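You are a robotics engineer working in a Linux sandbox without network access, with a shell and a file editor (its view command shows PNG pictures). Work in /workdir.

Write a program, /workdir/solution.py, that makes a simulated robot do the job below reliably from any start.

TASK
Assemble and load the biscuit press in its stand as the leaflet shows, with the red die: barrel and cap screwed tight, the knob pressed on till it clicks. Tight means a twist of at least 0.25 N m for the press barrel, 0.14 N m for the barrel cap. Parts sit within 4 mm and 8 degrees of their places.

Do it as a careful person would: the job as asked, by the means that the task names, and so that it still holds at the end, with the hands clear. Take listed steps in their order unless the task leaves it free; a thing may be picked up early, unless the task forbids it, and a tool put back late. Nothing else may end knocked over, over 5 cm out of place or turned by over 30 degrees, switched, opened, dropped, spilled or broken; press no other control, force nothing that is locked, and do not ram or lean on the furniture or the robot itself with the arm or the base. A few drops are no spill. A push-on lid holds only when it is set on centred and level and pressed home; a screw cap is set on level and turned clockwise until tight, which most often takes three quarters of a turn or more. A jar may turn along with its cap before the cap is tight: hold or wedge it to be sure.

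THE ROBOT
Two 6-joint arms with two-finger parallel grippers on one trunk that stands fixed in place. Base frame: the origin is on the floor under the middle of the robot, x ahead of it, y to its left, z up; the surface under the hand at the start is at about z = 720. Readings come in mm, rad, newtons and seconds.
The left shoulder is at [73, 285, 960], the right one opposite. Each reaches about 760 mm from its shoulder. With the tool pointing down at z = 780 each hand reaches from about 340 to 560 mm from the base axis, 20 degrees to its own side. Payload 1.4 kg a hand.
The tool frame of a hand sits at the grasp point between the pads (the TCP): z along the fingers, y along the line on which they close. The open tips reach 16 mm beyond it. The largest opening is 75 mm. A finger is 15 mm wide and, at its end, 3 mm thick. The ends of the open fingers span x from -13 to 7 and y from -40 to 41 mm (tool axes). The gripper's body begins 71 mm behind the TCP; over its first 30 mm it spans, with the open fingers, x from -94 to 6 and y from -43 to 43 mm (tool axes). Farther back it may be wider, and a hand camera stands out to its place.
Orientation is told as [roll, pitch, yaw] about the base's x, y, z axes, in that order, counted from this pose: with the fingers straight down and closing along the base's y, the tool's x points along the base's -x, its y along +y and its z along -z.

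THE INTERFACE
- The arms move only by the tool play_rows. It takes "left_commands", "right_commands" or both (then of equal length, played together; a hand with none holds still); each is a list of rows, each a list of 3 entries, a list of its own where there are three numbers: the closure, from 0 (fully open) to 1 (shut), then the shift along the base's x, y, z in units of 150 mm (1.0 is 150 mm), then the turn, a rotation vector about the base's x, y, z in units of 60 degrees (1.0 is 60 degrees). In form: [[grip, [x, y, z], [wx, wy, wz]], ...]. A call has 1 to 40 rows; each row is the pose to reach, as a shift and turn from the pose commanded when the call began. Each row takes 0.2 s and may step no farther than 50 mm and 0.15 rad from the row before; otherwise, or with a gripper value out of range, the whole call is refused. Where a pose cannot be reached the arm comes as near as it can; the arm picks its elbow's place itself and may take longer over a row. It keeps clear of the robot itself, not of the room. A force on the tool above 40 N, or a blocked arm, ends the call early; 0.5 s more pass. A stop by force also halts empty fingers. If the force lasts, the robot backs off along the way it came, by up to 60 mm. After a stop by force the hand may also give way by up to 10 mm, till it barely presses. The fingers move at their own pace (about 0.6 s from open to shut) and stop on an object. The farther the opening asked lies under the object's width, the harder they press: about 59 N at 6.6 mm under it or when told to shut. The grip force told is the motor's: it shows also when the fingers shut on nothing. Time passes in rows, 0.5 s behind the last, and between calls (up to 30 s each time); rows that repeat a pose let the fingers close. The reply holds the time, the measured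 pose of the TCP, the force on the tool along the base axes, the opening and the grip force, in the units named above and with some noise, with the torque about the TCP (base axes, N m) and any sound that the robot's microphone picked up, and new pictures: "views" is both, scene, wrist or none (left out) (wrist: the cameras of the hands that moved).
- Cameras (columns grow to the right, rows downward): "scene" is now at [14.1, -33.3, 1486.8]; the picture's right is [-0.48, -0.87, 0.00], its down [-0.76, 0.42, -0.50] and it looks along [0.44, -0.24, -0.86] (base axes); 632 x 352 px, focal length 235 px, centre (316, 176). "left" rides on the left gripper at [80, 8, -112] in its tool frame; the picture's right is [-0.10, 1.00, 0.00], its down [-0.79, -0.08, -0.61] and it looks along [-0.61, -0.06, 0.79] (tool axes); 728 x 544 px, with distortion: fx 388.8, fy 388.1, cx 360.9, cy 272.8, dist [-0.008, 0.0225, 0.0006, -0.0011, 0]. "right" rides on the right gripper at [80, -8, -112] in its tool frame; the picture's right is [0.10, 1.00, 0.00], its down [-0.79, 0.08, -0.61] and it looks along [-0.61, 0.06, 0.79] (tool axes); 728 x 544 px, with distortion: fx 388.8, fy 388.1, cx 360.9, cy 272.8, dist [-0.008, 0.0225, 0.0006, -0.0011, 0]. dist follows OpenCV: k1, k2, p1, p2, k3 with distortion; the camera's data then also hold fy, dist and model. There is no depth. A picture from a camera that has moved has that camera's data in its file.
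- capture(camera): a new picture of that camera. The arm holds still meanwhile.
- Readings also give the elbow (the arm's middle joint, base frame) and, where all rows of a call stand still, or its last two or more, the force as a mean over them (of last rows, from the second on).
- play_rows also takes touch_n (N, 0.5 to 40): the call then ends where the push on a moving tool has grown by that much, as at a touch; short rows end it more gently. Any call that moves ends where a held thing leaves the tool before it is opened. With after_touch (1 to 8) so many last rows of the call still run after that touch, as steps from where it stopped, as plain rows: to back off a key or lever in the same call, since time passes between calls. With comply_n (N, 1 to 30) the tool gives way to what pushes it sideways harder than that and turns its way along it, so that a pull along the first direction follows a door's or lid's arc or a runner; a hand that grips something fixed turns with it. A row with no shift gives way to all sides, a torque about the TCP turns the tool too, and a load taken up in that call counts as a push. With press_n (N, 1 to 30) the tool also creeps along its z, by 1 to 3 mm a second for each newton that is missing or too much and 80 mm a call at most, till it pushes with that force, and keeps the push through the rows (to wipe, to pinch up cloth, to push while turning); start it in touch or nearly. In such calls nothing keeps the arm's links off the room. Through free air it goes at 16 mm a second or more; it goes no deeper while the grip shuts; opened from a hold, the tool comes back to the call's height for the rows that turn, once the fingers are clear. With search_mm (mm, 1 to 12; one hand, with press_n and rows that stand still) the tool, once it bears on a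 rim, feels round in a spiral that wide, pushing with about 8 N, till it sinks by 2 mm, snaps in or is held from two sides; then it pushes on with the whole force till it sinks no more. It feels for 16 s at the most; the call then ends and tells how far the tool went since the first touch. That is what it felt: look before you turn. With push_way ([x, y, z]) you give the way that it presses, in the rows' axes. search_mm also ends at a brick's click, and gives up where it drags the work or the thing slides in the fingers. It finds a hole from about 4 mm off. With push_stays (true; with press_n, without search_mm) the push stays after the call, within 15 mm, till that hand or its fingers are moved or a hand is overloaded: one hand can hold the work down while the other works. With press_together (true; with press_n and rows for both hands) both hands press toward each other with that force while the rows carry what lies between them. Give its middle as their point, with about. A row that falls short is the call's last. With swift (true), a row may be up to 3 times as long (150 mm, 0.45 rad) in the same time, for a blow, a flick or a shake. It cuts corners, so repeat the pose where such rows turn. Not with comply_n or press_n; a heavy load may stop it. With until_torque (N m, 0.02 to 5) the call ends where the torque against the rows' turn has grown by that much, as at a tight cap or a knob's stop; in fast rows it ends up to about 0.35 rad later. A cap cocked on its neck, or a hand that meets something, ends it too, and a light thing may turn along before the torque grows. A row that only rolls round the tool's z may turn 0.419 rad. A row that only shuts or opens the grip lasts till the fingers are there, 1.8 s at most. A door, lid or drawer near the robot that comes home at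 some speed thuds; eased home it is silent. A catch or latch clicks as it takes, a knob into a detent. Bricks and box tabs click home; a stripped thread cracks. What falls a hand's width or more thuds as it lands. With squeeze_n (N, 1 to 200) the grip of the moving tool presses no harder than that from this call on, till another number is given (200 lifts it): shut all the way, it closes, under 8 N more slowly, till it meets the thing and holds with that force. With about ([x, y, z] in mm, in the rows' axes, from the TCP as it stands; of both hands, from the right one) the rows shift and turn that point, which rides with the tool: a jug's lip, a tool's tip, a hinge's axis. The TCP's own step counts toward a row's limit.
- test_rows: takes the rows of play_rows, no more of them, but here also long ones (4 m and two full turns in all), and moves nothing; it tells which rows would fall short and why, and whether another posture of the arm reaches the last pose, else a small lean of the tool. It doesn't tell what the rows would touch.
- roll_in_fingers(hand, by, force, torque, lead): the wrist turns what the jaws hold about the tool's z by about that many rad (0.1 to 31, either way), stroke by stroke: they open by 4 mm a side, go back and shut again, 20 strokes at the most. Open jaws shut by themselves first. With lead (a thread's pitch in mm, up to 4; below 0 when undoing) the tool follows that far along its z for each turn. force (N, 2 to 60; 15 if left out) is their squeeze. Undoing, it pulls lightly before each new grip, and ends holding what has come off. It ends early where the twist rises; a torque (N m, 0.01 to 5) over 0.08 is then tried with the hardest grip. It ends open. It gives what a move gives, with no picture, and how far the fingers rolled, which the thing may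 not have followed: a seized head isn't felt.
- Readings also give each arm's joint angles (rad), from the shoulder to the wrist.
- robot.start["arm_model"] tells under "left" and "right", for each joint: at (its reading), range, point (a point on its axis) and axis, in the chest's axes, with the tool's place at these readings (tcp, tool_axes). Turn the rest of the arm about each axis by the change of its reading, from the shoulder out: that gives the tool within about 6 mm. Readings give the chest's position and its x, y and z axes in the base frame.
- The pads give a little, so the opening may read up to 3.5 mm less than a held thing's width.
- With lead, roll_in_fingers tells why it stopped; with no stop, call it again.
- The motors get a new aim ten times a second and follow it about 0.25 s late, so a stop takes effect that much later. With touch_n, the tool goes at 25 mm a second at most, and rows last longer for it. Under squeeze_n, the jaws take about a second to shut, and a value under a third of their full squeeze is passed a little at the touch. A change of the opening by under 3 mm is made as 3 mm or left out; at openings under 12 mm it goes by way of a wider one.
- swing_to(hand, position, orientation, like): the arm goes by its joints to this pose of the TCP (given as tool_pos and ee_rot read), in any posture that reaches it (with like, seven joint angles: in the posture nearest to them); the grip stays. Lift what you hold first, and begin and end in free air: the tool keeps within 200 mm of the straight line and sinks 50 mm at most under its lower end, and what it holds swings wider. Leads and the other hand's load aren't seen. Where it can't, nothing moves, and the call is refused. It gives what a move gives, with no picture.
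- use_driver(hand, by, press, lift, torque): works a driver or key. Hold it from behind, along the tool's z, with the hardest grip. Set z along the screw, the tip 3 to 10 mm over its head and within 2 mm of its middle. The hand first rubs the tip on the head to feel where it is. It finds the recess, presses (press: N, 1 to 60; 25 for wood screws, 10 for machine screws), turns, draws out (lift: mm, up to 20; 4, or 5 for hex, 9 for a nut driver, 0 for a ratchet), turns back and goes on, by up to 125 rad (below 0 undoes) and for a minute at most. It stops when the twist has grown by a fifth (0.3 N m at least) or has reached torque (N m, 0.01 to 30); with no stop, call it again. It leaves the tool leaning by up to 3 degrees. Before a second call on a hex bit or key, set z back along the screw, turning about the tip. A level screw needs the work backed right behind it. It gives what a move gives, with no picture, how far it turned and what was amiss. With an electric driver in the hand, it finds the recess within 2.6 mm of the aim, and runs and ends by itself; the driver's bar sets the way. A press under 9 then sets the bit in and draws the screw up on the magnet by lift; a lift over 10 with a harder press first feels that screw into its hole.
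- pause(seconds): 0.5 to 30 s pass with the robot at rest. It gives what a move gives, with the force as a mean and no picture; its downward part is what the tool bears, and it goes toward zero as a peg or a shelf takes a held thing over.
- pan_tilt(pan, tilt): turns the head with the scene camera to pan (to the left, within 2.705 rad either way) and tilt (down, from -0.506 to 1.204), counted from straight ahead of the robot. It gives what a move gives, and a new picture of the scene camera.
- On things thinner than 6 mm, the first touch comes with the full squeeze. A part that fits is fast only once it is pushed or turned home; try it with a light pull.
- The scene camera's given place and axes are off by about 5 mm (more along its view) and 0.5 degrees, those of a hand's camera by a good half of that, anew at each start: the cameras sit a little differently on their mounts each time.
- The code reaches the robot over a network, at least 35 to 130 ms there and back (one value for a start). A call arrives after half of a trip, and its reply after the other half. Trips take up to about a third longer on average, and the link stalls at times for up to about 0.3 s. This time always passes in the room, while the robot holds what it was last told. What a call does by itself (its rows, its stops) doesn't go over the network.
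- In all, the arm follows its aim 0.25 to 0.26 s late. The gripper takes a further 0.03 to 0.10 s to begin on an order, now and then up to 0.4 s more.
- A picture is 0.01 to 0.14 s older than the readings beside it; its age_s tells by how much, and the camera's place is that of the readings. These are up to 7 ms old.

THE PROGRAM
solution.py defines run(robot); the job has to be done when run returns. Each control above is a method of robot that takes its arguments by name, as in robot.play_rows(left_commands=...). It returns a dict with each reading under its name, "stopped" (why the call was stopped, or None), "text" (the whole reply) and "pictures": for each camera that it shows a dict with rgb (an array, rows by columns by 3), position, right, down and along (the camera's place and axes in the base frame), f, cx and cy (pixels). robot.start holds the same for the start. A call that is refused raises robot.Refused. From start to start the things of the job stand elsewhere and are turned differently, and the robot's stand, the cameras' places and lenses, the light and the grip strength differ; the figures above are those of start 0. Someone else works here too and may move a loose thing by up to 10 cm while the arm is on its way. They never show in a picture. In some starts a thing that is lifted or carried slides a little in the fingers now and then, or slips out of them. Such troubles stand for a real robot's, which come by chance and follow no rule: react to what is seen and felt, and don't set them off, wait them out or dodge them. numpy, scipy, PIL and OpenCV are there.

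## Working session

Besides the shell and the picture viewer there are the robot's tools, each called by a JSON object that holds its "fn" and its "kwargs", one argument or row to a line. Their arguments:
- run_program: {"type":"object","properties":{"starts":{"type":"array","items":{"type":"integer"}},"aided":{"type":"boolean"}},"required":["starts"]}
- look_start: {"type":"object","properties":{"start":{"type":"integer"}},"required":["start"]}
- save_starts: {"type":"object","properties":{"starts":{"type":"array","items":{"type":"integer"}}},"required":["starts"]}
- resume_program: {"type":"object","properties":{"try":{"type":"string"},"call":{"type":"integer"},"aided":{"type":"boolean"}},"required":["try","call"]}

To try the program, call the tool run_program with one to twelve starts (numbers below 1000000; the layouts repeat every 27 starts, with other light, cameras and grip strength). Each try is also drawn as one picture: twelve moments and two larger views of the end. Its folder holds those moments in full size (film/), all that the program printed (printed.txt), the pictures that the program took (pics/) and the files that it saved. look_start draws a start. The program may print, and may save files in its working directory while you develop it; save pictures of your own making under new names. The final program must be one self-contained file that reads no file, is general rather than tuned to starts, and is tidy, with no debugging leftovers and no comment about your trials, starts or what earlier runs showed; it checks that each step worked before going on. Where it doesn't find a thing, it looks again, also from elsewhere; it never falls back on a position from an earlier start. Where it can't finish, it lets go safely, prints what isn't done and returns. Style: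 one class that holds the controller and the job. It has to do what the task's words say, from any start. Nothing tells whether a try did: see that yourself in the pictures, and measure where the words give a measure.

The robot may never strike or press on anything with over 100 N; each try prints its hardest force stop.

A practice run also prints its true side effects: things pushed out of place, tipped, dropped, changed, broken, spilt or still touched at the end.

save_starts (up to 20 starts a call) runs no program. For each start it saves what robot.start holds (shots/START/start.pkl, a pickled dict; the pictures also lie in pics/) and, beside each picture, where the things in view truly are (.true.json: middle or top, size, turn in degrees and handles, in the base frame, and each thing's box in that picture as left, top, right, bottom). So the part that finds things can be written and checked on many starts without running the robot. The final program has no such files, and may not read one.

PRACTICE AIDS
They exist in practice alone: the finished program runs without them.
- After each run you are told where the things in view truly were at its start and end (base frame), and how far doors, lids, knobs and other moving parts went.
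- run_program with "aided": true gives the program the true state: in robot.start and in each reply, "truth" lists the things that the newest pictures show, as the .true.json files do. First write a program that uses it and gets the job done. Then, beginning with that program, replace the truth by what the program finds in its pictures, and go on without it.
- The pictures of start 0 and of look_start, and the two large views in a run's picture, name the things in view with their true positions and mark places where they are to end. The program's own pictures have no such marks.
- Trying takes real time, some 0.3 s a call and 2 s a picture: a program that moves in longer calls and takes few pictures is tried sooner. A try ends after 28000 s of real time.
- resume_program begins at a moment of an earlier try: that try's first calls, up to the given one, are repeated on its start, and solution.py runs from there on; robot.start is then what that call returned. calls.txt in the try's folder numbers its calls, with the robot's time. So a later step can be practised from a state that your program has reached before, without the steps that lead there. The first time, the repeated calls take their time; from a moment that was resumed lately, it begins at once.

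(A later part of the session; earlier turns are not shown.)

```bash
cd /workdir; grep -E "stroke|  up|seat|Trace|Error|STOP|look left.*die" runs/041_start110/out.txt | cut -c1-200
```

```text
#15 t770 check_seat left ring 16
stroke 170 [-16.2   1.4  41.3] [-15.3   1.7  15.8] [-4.0, 1.1, 1.0] st[557 151 744 y-138 t0] ri[557 151 758 y-139 t0] di[560 150 763 y58 t37]
   up di[560 150 763 y58 t37]
stroke 110 [-6.5 14.5 40.5] [-5.2 14.3 18.4] [-0.3, 0.3, 3.0] st[557 151 744 y-138 t0] ri[557 151 758 y-139 t0] di[560 150 763 y58 t37]
stroke bear [-5.7 14.3 17.1] [-0.3, 0.2, 3.9] di[560 150 764 y56 t38]
   up di[560 150 763 y57 t38]
stroke 230 [-10.3 -13.4  42.1] [ -9.5 -13.2  22.4] [0.6, -1.0, 3.6] st[557 151 744 y-138 t0] ri[558 151 758 y-138 t0] di[560 149 763 y59 t35]
stroke bear [ -9.8 -13.5  21.6] [-2.0, 0.7, 5.6] di[560 149 762 y60 t35]
   up di[560 149 763 y60 t35]
stroke 50 [12.3 13.  44.1] [11.6 12.6 29.2] [-2.0, 2.0, 5.3] st[557 151 744 y-138 t0] ri[558 151 758 y-138 t0] di[560 149 762 y59 t34]
stroke bear [11.6 12.4 28. ] [-2.0, 0.1, 7.2] di[561 149 762 y58 t34]
   up di[560 149 762 y58 t34]
stroke 290 [  5.6 -15.6  41.5] [  4.7 -15.1  30.7] [-0.9, -0.2, 6.6] st[557 151 744 y-138 t0] ri[558 151 758 y-138 t0] di[561 149 762 y60 t33]
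stroke bear [  4.5 -15.2  29.4] [-3.2, 0.3, 7.2] di[561 149 762 y60 t32]
   up di[560 150 763 y61 t32]
stroke 350 [15.6 -2.4 40.5] [16.2 -1.8 32.5] [-0.4, -0.8, 8.5] st[557 151 744 y-138 t0] ri[558 150 758 y-138 t0] di[560 150 762 y61 t28]
stroke bear [15.8 -2.3 31.7] [-2.9, 0.9, 9.1] di[560 150 762 y61 t28]
   up di[560 150 762 y61 t28]
stroke 350 [15.  -1.8 38.6] [15.7 -2.9 32. ] [-8.8, 2.1, 6.6] st[557 151 744 y-138 t0] ri[558 150 758 y-138 t0] di[560 150 762 y61 t28]
stroke bear [15.4 -3.2 31.7] [-1.8, 0.5, 9.0] di[560 150 762 y61 t28]
   up di[560 150 762 y61 t28]
#58 t847 check_seat left die 5
   #59 look left stand:0.73/7 board:0.66/1 die:0.36/8 knob:0.87/10 barrel:0.46/19 ring:0.70/3
seat True True st[557 151 744 y-138 t0] ri[558 150 758 y-138 t0] di[560 150 762 y61 t28]
```

```bash
cd /workdir; wc -l dev/src/*.py; diff -r dev/src dev/src_036
```

```text
   236 dev/src/1_geometry.py
   184 dev/src/2_models.py
   265 dev/src/3_vision.py
   269 dev/src/4_filter.py
   211 dev/src/5_finding.py
   197 dev/src/6_motion.py
   199 dev/src/7_planning.py
   529 dev/src/8_job.py
     4 dev/src/9_run.py
  2094 total
diff -r dev/src/1_geometry.py dev/src_036/1_geometry.py
215,220d214
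< def upper_arm(frames):
<     """Centres of balls along the upper arm."""
<     root, elbow = frames[1][..., None, :3, 3], frames[2][..., None, :3, 3]
<     return root + np.linspace(0, 1, 8)[:, None] * (elbow - root)
< 
< 
diff -r dev/src/4_filter.py dev/src_036/4_filter.py
34d33
< DIE_TOP = 13.0                              # over the foot of the ring
diff -r dev/src/5_finding.py dev/src_036/5_finding.py
138c138
<         """Look at a point from about this far off, with the hand rolled about this much; None if it can't."""
---
>         """Look at a point from about this far off, with the hand rolled about this much."""
148,153c148
<         try:
<             self.travel(hand, tools[cost.argmin()])
<         except InterruptedError as stop:
<             if "out of reach" not in str(stop):
<                 raise
<             return None
---
>         self.travel(hand, tools[cost.argmin()])
diff -r dev/src/6_motion.py dev/src_036/6_motion.py
31,32c31
<         limb = norm(read[:, :, None] - upper_arm(joint_frames(hand, joints[near]))[:, None], axis=-1).min(2) - 32
<         own = np.min([distance(TRUNK, read), distance(ARM_FOOT, read - shoulder(hand)), limb], 0)
---
>         own = np.minimum(distance(TRUNK, read), distance(ARM_FOOT, read - shoulder(hand)))
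diff -r dev/src/7_planning.py dev/src_036/7_planning.py
153,161d152
<     def plan_tamp(self):
<         """The hand and its pose, with the fingertips at the origin, that best reach into the ring; or None."""
<         tilts = np.arange(-10, 46, 5)[:, None] * DEG
<         holds = spin(Z, GRASP_TURNS) @ spin(Y, -tilts) @ FINGERS_DOWN @ pose(-TIP)
<         costs = {hand: sum(self.strain(hand, self.seat("die", height) @ holds, 0, 16, ["ring", "die"]) / 2
<                            for height in (DIE_TOP, DIE_TOP + BACK_OFF)) + 2 * abs(tilts - 15 * DEG) for hand in SIDE}
<         best = min((cheapest(hand, None, holds, cost, []) for hand, cost in costs.items()), key=lambda plan: plan.cost)
<         return best if np.isfinite(best.cost) else None
< 
```

```bash
cd /workdir; cat dev/src/8_job.py
```

```text
    # ------------------------------------------------------------ handling

    def confirm(self, view, name, doubt):
        """Whether the newest picture shows a thing where it is believed to be, or within this further doubt."""
        if name in view.seen and not shows(view, name):
            self.loosen(name, doubt)
            if not self.measure(view, name) or not shows(view, name):
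                self.loosen(name, -doubt)
        return shows(view, name)

    def inspect(self, hand, name):
        """Take a picture and measure how a part lies in the fingers."""
        self.loosen(name, grip_doubt(self.frames[name], 1.0, 2.0))
        view = self.look(hand)
        self.confirm(view, name, grip_doubt(self.frames[name], 5, 12))
        return view

    def pick(self, name, plan):
        """Take a part as planned; False if it turns out to be elsewhere or is missed."""
        hand, part = plan.hand, JOB[name]
        grasp = inv(self.world(name)) @ plan.frame @ plan.grasp
        self.park(other_hand(hand))
        self.opening[hand] = open_width(name)
        planned = self.world(name) @ grasp
        self.travel(hand, planned @ slide(Z, -BACK_OFF))
        for back in (22, 0):
            view = self.look(hand)
            if not shows(view, name):
                self.tried.append(planned)
                self.disbelieve(name)
                return False
            goal = self.world(name) @ grasp
            if self.mistaken(view, name) or pose_gap(planned, goal) > 14:
                self.lift(hand, HOVER)
                return False
            self.tried += [goal] * (back > 0)
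            self.glide(hand, goal @ slide(Z, -back), 12, touch_n=15)
        self.look(hand)
        goal = self.world(name) @ grasp
        self.settle(hand, goal, PAD, 1.2, 3)
        if not self.clasp(hand, name, part.squeeze):
            self.let_go(hand, name)
            return False
        self.take(hand, name, inv(self.world(hand)) @ goal @ inv(plan.grasp))
        return True

    def clasp(self, hand, name, squeeze):
        """Shut the fingers; tells whether they have met something as wide as the part."""
        self.grip(hand, 0, squeeze_n=squeeze)
        width = self.note(self.robot.pause(seconds=0.5))[hand + "_gripper_width"]
        return JOB[name].width - 8 < width < JOB[name].width + 6

    def take(self, hand, name, frame):
        """Note a part as gripped at this pose in the tool, and lift it clear; the pads may have squared it."""
        height = HOVER if self.parents[name] == "board" else JOB[name].entries[0] + 10 - self.height(name)
        axis = frame[:3, 2] * (1, 0, 1) / norm(frame[::2, 2])
        square = pose(PAD) @ pose(turn=np.cross(frame[:3, 2], axis)) @ pose(-PAD) @ frame
        square[1, 3] = 0
        askew = twist(inv(square) @ frame)
        self.origin, self.setbacks = self.world(hand) @ frame, 0
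        self.believe(name, square, grip_doubt(square, 1.2, 2.0) + np.outer(askew, askew), hand)
        self.lift(hand, height)
        self.inspect(hand, name)

    def release(self, hand, name):
        """Stop pushing and open the fingers."""
        self.droop[hand] = np.zeros(6)
        self.glide(hand, self.world(hand))
        self.grip(hand, open_width(name))

    def let_go(self, hand, name, parent="board"):
        """Leave a part where it is and draw the hand away."""
        if self.held(hand):
            self.attach(name, parent, spread(1.5, 1.5))
        self.release(hand, name)
        self.lift(hand, BACK_OFF)

    def choose_spot(self, hand, name, wanted):
        """Where to put a held part down: at one of the wanted poses, else at a free one, else where it lay.

        The part leans a little if the hand has no room otherwise.
        """
        turns = spin(Z, np.arange(-4, 5) * 3 * DEG if name == "ring" else np.arange(72) * 5 * DEG)
        choices = filter(None, (wanted, self.rest_poses(name), [self.origin]))
        for spots, tilt in product(choices, np.array([0, 8, -8, 16, -16]) * DEG):
            flat = np.vstack([spot @ turns for spot in spots])
            leaning = flat @ spin(self.frames[name][1, :3], tilt)
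            lowest = carry(np.array([flat, leaning]), MODELS[name].skin)[..., 2].min(-1)
            options = slide(Z, lowest[0] - lowest[1]) @ leaning
            tools = options @ inv(self.frames[name])
            cost = sum(self.strain(hand, slide(Z, height) @ tools, open_width(name), 16, [name]) for height in (4, 25))
            if np.isfinite(cost.min()):
                return options[cost.argmin()]
        raise RuntimeError(f"there is no room to put the {name} down")

    def set_down(self, hand, name, wanted=()):
        """Put a held part down; it stays in the hand if something is in the way."""
        spot = self.choose_spot(hand, name, wanted)
        self.travel(hand, slide(Z, 20) @ spot @ inv(self.frames[name]))
        self.inspect(hand, name)
        self.settle(hand, slide(Z, 5) @ spot @ inv(self.frames[name]), self.frames[name][:3, 3], 1.5, 3)
        self.glide(hand, slide(Z, -3) @ spot @ inv(self.frames[name]), 3)
        centre, place = carry(np.array([self.world(name), spot]), MODELS[name].centre[None])[:, 0]
        if centre[2] > place[2] + 5.5:
            self.blocked.append(place)
            self.lift(hand, BACK_OFF)
            raise InterruptedError(f"the {name} did not come to rest")
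        self.let_go(hand, name)
        self.loosen(name, self.resting_doubt(name, self.frames[name], 2, 3))
        self.look(hand)

    def fetch(self, name):
        """Take a part, and put it down again if the plan says so; one that seems out of reach is sought anew."""
        plan = self.plan(name)
        if np.isfinite(plan.cost):
            if self.pick(name, plan) and plan.spots:
                self.set_down(plan.hand, name, plan.spots)
        elif self.doubted(name, self.frames[name]):
            raise RuntimeError(f"the {name} is out of reach")
        else:
            self.disbelieve(name)

    # ------------------------------------------------------------ fitting

    def height(self, name):
        """Height of a part's foot over the foot of its base."""
        return self.world(name)[2, 3] - self.world(JOB[name].base)[2, 3]

    def off_centre(self, name):
        """The level way from the axis of a part's base to the part's foot."""
        return (self.world(name) - self.seat(name, 0))[:3, 3] * (1, 1, 0)

    def aligned(self, name, height, turn):
        """The tool pose that holds a part upright over its base."""
        return self.seat(name, height) @ spin(Z, turn) @ inv(self.frames[name])

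    def in_place(self, name):
        """Whether a part lies centred, level and deep enough in the press."""
        if self.parents[name] != "stand" or name == "knob" and not self.clicked:
            return False
        height = self.height(name)
        centre = carry(inv(self.seat(name, height)) @ self.world(name), MODELS[name].centre[None])[0]
        return name == "dough" or (norm(centre[:2]) < 3.5 and lean(self.world(name)) < 6 * DEG
                                   and height < JOB[name].rest + 3)

    def expect_stand(self, view):
        """A picture must show the press. If little of it fits, the arm is doubted too; if nothing does, it is lost."""
        press = [name for name in view.seen if "stand" in (name, self.parents.get(name))]
        self.confirm(view, "stand", spread((3, 3, 0), (0, 0, 3)))
        if 2 * sum(shows(view, name) for name in press) < len(press):
            for j in range(6):
                self.loosen((view.camera[0], j), 0.3 * LINK_DOUBT[j])
            self.loosen("stand", spread((3, 3, 0), (0, 0, 1)))
            for name in sorted(press, key=lambda name: shows(view, name)):
                self.measure(view, name)
            if not any(shows(view, name) for name in press):
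                self.lost.add("stand")
                raise InterruptedError("the stand has moved")

    def enter(self, hand, name, turn, entry):
        """Centre a part just over an opening and let it in, lifting it again while it meets the rim."""
        depth, trim = min(5, entry - self.release_height(name) + 1), np.zeros(3)
        for count, offset in enumerate(PECKS):
            self.settle(hand, pose(offset) @ self.aligned(name, entry + 4, turn), self.frames[name][:3, 3], 0.6)
            goal = pose(offset + trim) @ self.aligned(name, entry - depth, turn)
            self.glide(hand, goal, 2)
            if name in ("plunger", "knob"):
                self.bear(hand, goal, 3.0)
            trim -= 0.6 * (self.off_centre(name) - offset)
            if count % 2 and JOB[name].base in ("stand", "ring"):       # higher up, it would tip the press
                self.rub(hand, name, goal, entry - 0.45 * depth)
            # The die cannot be held deep enough for its height alone to tell that it is in.
            if self.height(name) < entry - 0.45 * depth and (name != "die" or norm(self.off_centre(name)) < DIE_PLAY):
                return True
            self.glide(hand, self.aligned(name, entry + 4, turn), 3)
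            self.inspect(hand, name)
        return False

    def rub(self, hand, name, goal, height):
        """Take a part that rests on a rim round a tool pose, turning it to and fro, till it sinks below a height."""
        turns = np.outer(np.sin(np.arange(24) * np.pi / 3), Z) * DEG
        circle = np.pad(np.c_[rings((1, 0), count=24), turns], ((1, 1), (0, 0)))
        for radius in RUBS:
            if self.height(name) >= height:
                self.steer(hand, goal @ self.frames[name] @ nudge(radius * circle) @ inv(self.frames[name]))

    def release_height(self, name):
        """How deep a held part is lowered; one that is left to drop goes as deep as the fingertips allow."""
        part = JOB[name]
        if name not in DROPPED:
            return part.release
        tips = np.insert(TIP_CORNERS + PAD[::2], 1, 0, 1)
        return part.release + part.tip - carry(inv(self.frames[name]), tips)[:, 2].min()

    def insert(self, hand, name):
        """Put a held part into the press; False if it has to be put down and taken anew."""
        part = JOB[name]
        turns = np.array([0, np.pi]) if name == "ring" else GRASP_TURNS
        holds = spin(Z, turns) @ inv(self.frames[name])
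        brace, cost = min(((brace, self.seat_costs(hand, name, holds, brace)) for brace in self.braces(hand, name)),
                          key=lambda pair: pair[1].min())
        if not np.isfinite(cost.min()) or self.setbacks > 1:
            return False
        if brace:
            self.brace(other_hand(hand), brace)
            if not self.clasp(self.bracing, "plunger", 60):
                return False
        turn = turns[cost.argmin()]
        self.travel(hand, self.aligned(name, part.entries[0] + HOVER, turn))
        above = self.inspect(hand, name)
        self.expect_stand(above)
        self.settle(hand, self.aligned(name, part.entries[0] + 7, turn), self.frames[name][:3, 3], 1.0, 2)
        fitted = ((shows(self.inspect(hand, name), name) or shows(above, name))
                  and all(self.enter(hand, name, turn, entry) for entry in part.entries)
                  and self.send_home(hand, name, self.aligned(name, self.release_height(name), turn)))
        if not fitted:
            self.glide(hand, self.aligned(name, part.entries[0] + HOVER, turn))
            return False
        self.let_go(hand, name, "stand")
        self.check_seat(hand, name, part.rest, turn)
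        return True

    def send_home(self, hand, name, goal):
        """Lower a part that has entered to where it is let go; False if the knob does not click."""
        if name == "knob":
            return self.click_on(hand)
        if name == "plunger":
            self.shove(hand, goal)
        else:
            self.glide(hand, goal, 3)
        if name == "ring":
            self.rub(hand, name, goal, JOB[name].rest + 4)
        return True

    def shove(self, hand, goal):
        """Move the tool up or down to a pose against the plunger's friction."""
        way = np.sign((self.world(hand) - goal)[2, 3])
        self.glide(hand, goal, 3)
        for force in np.arange(1.5, 11, 1.5):
            if way * (self.world(hand) - goal)[2, 3] > 1.3:
                self.bear(hand, goal, way * force)

    def click_on(self, hand):
        """Press the knob ever harder until it clicks, then lower the plunger with it; False if it does not."""
        self.sounds.clear()
        with suppress(InterruptedError):
            for force in np.arange(4, 38, 2.5):
                if self.sounds or not self.bear(hand, None, force):
                    break
        self.clicked = any(word in str(self.sounds) for word in ("click", "snap"))
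        self.bear(hand)
        if self.clicked:
            self.believe("knob", self.frames["plunger"] @ slide(Z, JOB["knob"].seat), spread(0.5, 0.5), "stand")
            self.unbrace()
            self.slide_plunger(hand)
        else:
            self.tried += [self.world(hand), self.world(self.bracing)]
        return self.clicked

    def brace(self, hand, brace):
        """Lay the fingers on the cap from the side."""
        self.park(other_hand(hand))
        self.opening[hand] = brace.opening
        self.travel(hand, slide(Z, 10) @ self.collar() @ brace.hold @ slide(Z, -BACK_OFF))
        self.bracing = hand
        for back in (35, 0):
            self.loosen("plunger", spread(0.3, 0.3))
            self.expect_stand(self.look(hand))
            goal = slide(Z, 8) @ self.collar() @ brace.hold @ slide(Z, -back)
            self.glide(hand, goal, 10)
            self.settle(hand, goal, BRACE_PAD, 1.5, 2)
        self.look(hand)
        self.settle(hand, slide(Z, 4) @ self.collar() @ brace.hold, BRACE_PAD, 0.7)
        self.bear(hand, self.collar() @ brace.hold, brace.force)

    def unbrace(self):
        """Take away the hand that lies on the cap, if one does."""
        hand, self.bracing = self.bracing, None
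        if hand:
            self.release(hand, "knob")
            self.glide(hand, slide(Z, 8) @ self.world(hand) @ slide(Z, -BACK_OFF))
            self.park(hand)

    def plunger_offset(self):
        """How far the plunger has to rise: clear of the dough for the knob, and back once that is on."""
        self.clicked &= self.parents["knob"] == "stand"
        if self.clicked:
            self.believe("plunger", self.frames["knob"] @ slide(Z, -JOB["knob"].seat), spread(0.3, 0.3), "stand")
        return (JOB["plunger"].seat if self.clicked else RAISED) - self.height("plunger")

    def slide_plunger(self, hand):
        """Move the gripped plunger by its offset."""
        start = self.world(hand)
        self.shove(hand, slide(Z, self.plunger_offset()) @ start)
        self.frames["plunger"] = slide(Z, (self.world(hand) - start)[2, 3]) @ self.frames["plunger"]

    def shift_plunger(self):
        """Take the plunger by its rod, or by the knob, and slide it to where it has to be."""
        name = "knob" if self.clicked else "plunger"
        hand, hold, brace = self.plan_shift(name)
        if brace:
            self.brace(other_hand(hand), brace)
        self.hover(hand, name, hold)
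        self.expect_stand(self.look(hand))
        if self.reach_down(hand, name, hold, 40):
            self.slide_plunger(hand)
        self.let_go(hand, name)
        self.unbrace()
        self.check_seat(hand, name, JOB[name].seat if self.clicked else self.height(name))

    def check_seat(self, hand, name, height, turn=0.0):
        """Look for a part that has been let go in the press; it counts as lost unless it shows there."""
        self.loosen("stand", spread((0.5, 0.5, 0), (0, 0, 0.5)))
        for roll in (None, 0.6, -0.6):
            expected = inv(self.world("stand")) @ self.seat(name, height) @ spin(Z, turn)
            self.believe(name, expected, spread((0.6, 0.6, 5 if name == "plunger" else 1.5), (0.5, 0.5, 1)), "stand")
            view = self.look(hand) if roll is None else self.look_at(hand, self.world(name)[:3, 3], 260, roll)
            if view and (self.loaded(view) if name == "dough" else self.confirm(view, name, spread((1.5, 1.5, 6), 6))):
                return True
        self.lost.add(name)
        return False

    def loaded(self, view):
        """Whether the mouth of the barrel shows the colour of the dough."""
        mouth = carry(self.relative(view.camera, "barrel")[0], rings((6, 100), (13, 100)))
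        return sample(view.tints["yellow"] * view.free, project(view, mouth)[None]).mean() > 100

    def hover(self, hand, name, hold):
        """Bring an open hand over a part in the press."""
        self.park(other_hand(hand))
        self.opening[hand] = open_width(name)
        self.travel(hand, self.seat(name, self.height(name) + HOVER) @ hold)

    def reach_down(self, hand, name, hold, squeeze):
        """Grip a part that is in the press."""
        goal = self.seat(name, self.height(name)) @ hold
        self.glide(hand, goal, 6)
        self.settle(hand, goal, PAD, 0.8, 3)
        return self.clasp(hand, name, squeeze)

    def screw(self, name):
        """Turn a part down its thread, stroke by stroke; True once it is tight at the bottom."""
        part, (hand, stroke) = JOB[name], self.plan_stroke(name)
        # The motors measure a twist well only while the wrist is not bent sideways.
        straight = stroke[abs(self.aim(hand, self.seat(name, part.seat) @ stroke[:-3])[:, 4]).argmin()]
        self.hover(hand, name, stroke[0])
        snug = False
        for _ in range(int(8 * 2 * np.pi / STROKE_STEP / len(stroke))):
            self.expect_stand(self.look(hand))
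            axis, hold = self.seat(name, self.height(name)), straight if snug else stroke[0]
            if not self.reach_down(hand, name, hold, 60 if snug else 9):
                break
            stopped = self.tighten(hand, name) if snug else self.wind(hand, axis, stroke)
            turned = bearing(inv(axis) @ self.world(hand) @ inv(hold))
            self.frames[name] = self.frames[name] @ slide(Z, -PITCH * turned / (2 * np.pi))
            self.loosen(name, spread((0.1, 0.1, 0.5), 0.1))
            self.loosen("stand", spread((0.5, 0.5, 0), (0, 0, 1)))
            self.release(hand, name)
            if snug and stopped:
                self.lift(hand, BACK_OFF)
                self.check_seat(hand, name, self.height(name))
                return self.in_place(name) and self.height(name) < (part.rest + part.seat) / 2
            snug = not snug and (stopped or self.height(name) < part.seat + 0.5)
            back = bearing(inv(axis) @ self.world(hand) @ inv(stroke[0])) - snug * bearing(straight @ inv(stroke[0]))
            turns = spin(Z, np.linspace(-back, 0, 12))
            self.follow(hand, self.aim(hand, axis @ turns @ (straight if snug else stroke[0])), 0.8)
        self.let_go(hand, name)
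        return False

    def wind(self, hand, axis, stroke):
        """Take a lightly gripped part through one stroke; True if it resists on the way."""
        angles = np.arange(2 * len(stroke) - 1) * STROKE_STEP / 2
        sink = np.minimum(3, angles / DEG) + PITCH * angles / (2 * np.pi)
        tools = axis @ slide(Z, -sink) @ spin(Z, -angles) @ stroke[0]
        return bool(self.steer(hand, tools, until_torque=0.2)["stopped"])

    def tighten(self, hand, name):
        """Twist a part ever harder while pressing the stand down; True once it stands a surely tight twist."""
        start, wanted = self.world(hand), TIGHT[name] + TWIST_MARGIN
        torque, turned, twists = wanted, 0.0, [0.0]
        for _ in range(14):
            if not self.bear(hand, None, 12.0, torque):
                self.bear(hand, None, 4.0, torque)
            twists.append(self.reply[hand + "_moment"][2])
            before, turned = turned, bearing(self.world(hand) @ inv(start))
            if turned - before < 0.6 * DEG and np.mean(twists[-2:]) > wanted:
                self.twists[name] = np.mean(twists[-2:])
                return True
            if turned > 15 * DEG:
                break
            torque = min(torque + np.clip(wanted + 0.08 - twists[-1], 0, 0.15), 2.5 * wanted)
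        return False

    def push_stand(self, shift):
        """Push the stand at its base by about this shift; the board slides along."""
        hand, way, tool = self.plan_push(shift / norm(shift))
        grasp = inv(self.world("stand")) @ tool
        self.park(other_hand(hand))
        self.opening[hand] = 0
        self.travel(hand, slide(Z, BACK_OFF) @ tool)
        self.expect_stand(self.look(hand))
        tool = self.world("stand") @ grasp
        self.glide(hand, tool, 8, touch_n=15)
        self.settle(hand, tool, TIP, 1.5, 2)
        self.lost.add("stand")
        pushed = max(self.plough(hand, tool, way, RUN_UP + min(shift @ way, LONGEST_PUSH)) - RUN_UP - 4, 0)
        self.glide(hand, slide(way, pushed - RUN_UP) @ tool, 6)
        self.lift(hand, BACK_OFF)
        self.lost.discard("stand")
        self.frames["board"] = slide(way, pushed) @ self.frames["board"]
        self.loosen("board", spread((6, 6, 0), (0, 0, 2.5)))
        self.loosen("stand", spread((2, 2, 0), (0, 0, 2)))
        self.opening[hand] = 75
        for roll in (0.6, -0.6):
            if view := self.look_at(hand, self.world("stand")[:3, 3], 330, roll):
                self.expect_stand(view)

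    def bring_stand_near(self):
        """Push the stand toward the farther shoulder unless both hands reach it; True if they do."""
        place = self.world("stand")[:3, 3]
        gap = max(((shoulder(hand) - place) * (1, 1, 0) for hand in SIDE), key=norm)
        if norm(gap) < BRACE_REACH:
            return True
        self.home = self.home or Record(stand=place, board=self.world("board"))
        self.push_stand(gap * (1 - (BRACE_REACH - 35) / norm(gap)))
        return False

    def put_stand_back(self):
        """Push the stand toward where it stood, aiming half a jump short; True once it is there."""
        self.refresh("stand")
        gap = (self.home.stand - self.world("stand")[:3, 3]) * (1, 1, 0)
        if norm(gap) < JUMP:
            return True
        self.push_stand(gap * (1 - JUMP / 2 / norm(gap)))
        return False

    # ------------------------------------------------------------ the job

    def recover(self, trouble):
        """After a stop: free the hands, and count what has left the fingers as lost."""
        print(f"Recovering from a stop: {trouble}.")
        self.note(self.robot.pause(seconds=1.5))
        self.unbrace()
        for hand in list(self.adrift):
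            load = self.held(hand)
            if load and ("left the tool" in trouble or self.reply[hand + "_gripper_width"] < JOB[load].width - 8):
                self.attach(load, "board", spread(1, 1))
                self.lost.add(load)
            if not self.held(hand):
                self.grip(hand, max(self.opening[hand], min(75, self.reply[hand + "_gripper_width"] + 25)))
            self.lift(hand, BACK_OFF)

    def secure(self, name):
        """Stand a part up that any jolt could set rolling off the board; True once it is safe."""
        self.refresh("stand", name)
        if self.parents[name] in SIDE:
            self.set_down(self.parents[name], name)
        elif precarious(name, self.frames[name]):
            self.fetch(name)
        else:
            return True
        return False

    def advance(self, name):
        """Take the next step that brings a part to its place; True once it is there and fast."""
        self.refresh("stand", JOB[name].base, name)
        hand = self.parents[name]
        if name == "knob" and hand == "board" and not self.bring_stand_near():
            return False
        if hand in SIDE:
            fitted = self.insert(hand, name)
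            self.unbrace()
            if not fitted:
                self.set_down(hand, name)
                self.lost |= {"plunger"} if name == "knob" else set()
        elif name == "knob" and abs(self.plunger_offset()) > 3:
            self.shift_plunger()
        elif self.in_place(name):
            return name not in TIGHT or self.screw(name)
        else:
            self.fetch(name)
        return False

    def persist(self, step, *args):
        """Repeat a step until it reports success, recovering from stops on the way."""
        trouble = None
        for _ in range(ATTEMPTS):
            try:
                if trouble:
                    self.recover(trouble)
                trouble = None
                if step(*args):
                    return
            except InterruptedError as stop:
                trouble = str(stop)
        raise RuntimeError(trouble or "it failed at every attempt")

    def withdraw(self):
        """Put down what the hands still hold, let go of the press and take the hands away."""
        self.unbrace()
        for hand in SIDE:
            if load := self.held(hand):
                self.set_down(hand, load)
            elif self.opening[hand] == 0:
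                self.grip(hand, 75)
                self.lift(hand, BACK_OFF)
            self.park(hand)
        return True

    def run(self):
        """Do the job; whatever goes wrong, end with the hands clear and say what is left."""
        to_do = list(JOB)
        try:
            self.persist(self.survey)
            self.persist(self.secure, "barrel")
            while to_do:
                self.persist(self.advance, to_do[0])
                to_do.pop(0)
            if self.home:
                self.persist(self.put_stand_back)
            twists = ", ".join(f"the {name} stood {torque:.2f} N m" for name, torque in self.twists.items())
            print(f"The press is assembled and loaded: {twists}, and the knob clicked.")
        except Exception as trouble:
            undone = f"fitting the {', '.join(to_do)}" if to_do else "putting the stand back"
            print(f"Not done: {undone} ({trouble}).")
        try:
            self.persist(self.withdraw)
        except Exception as trouble:
            print(f"The hands could not be taken clear ({trouble}).")
```

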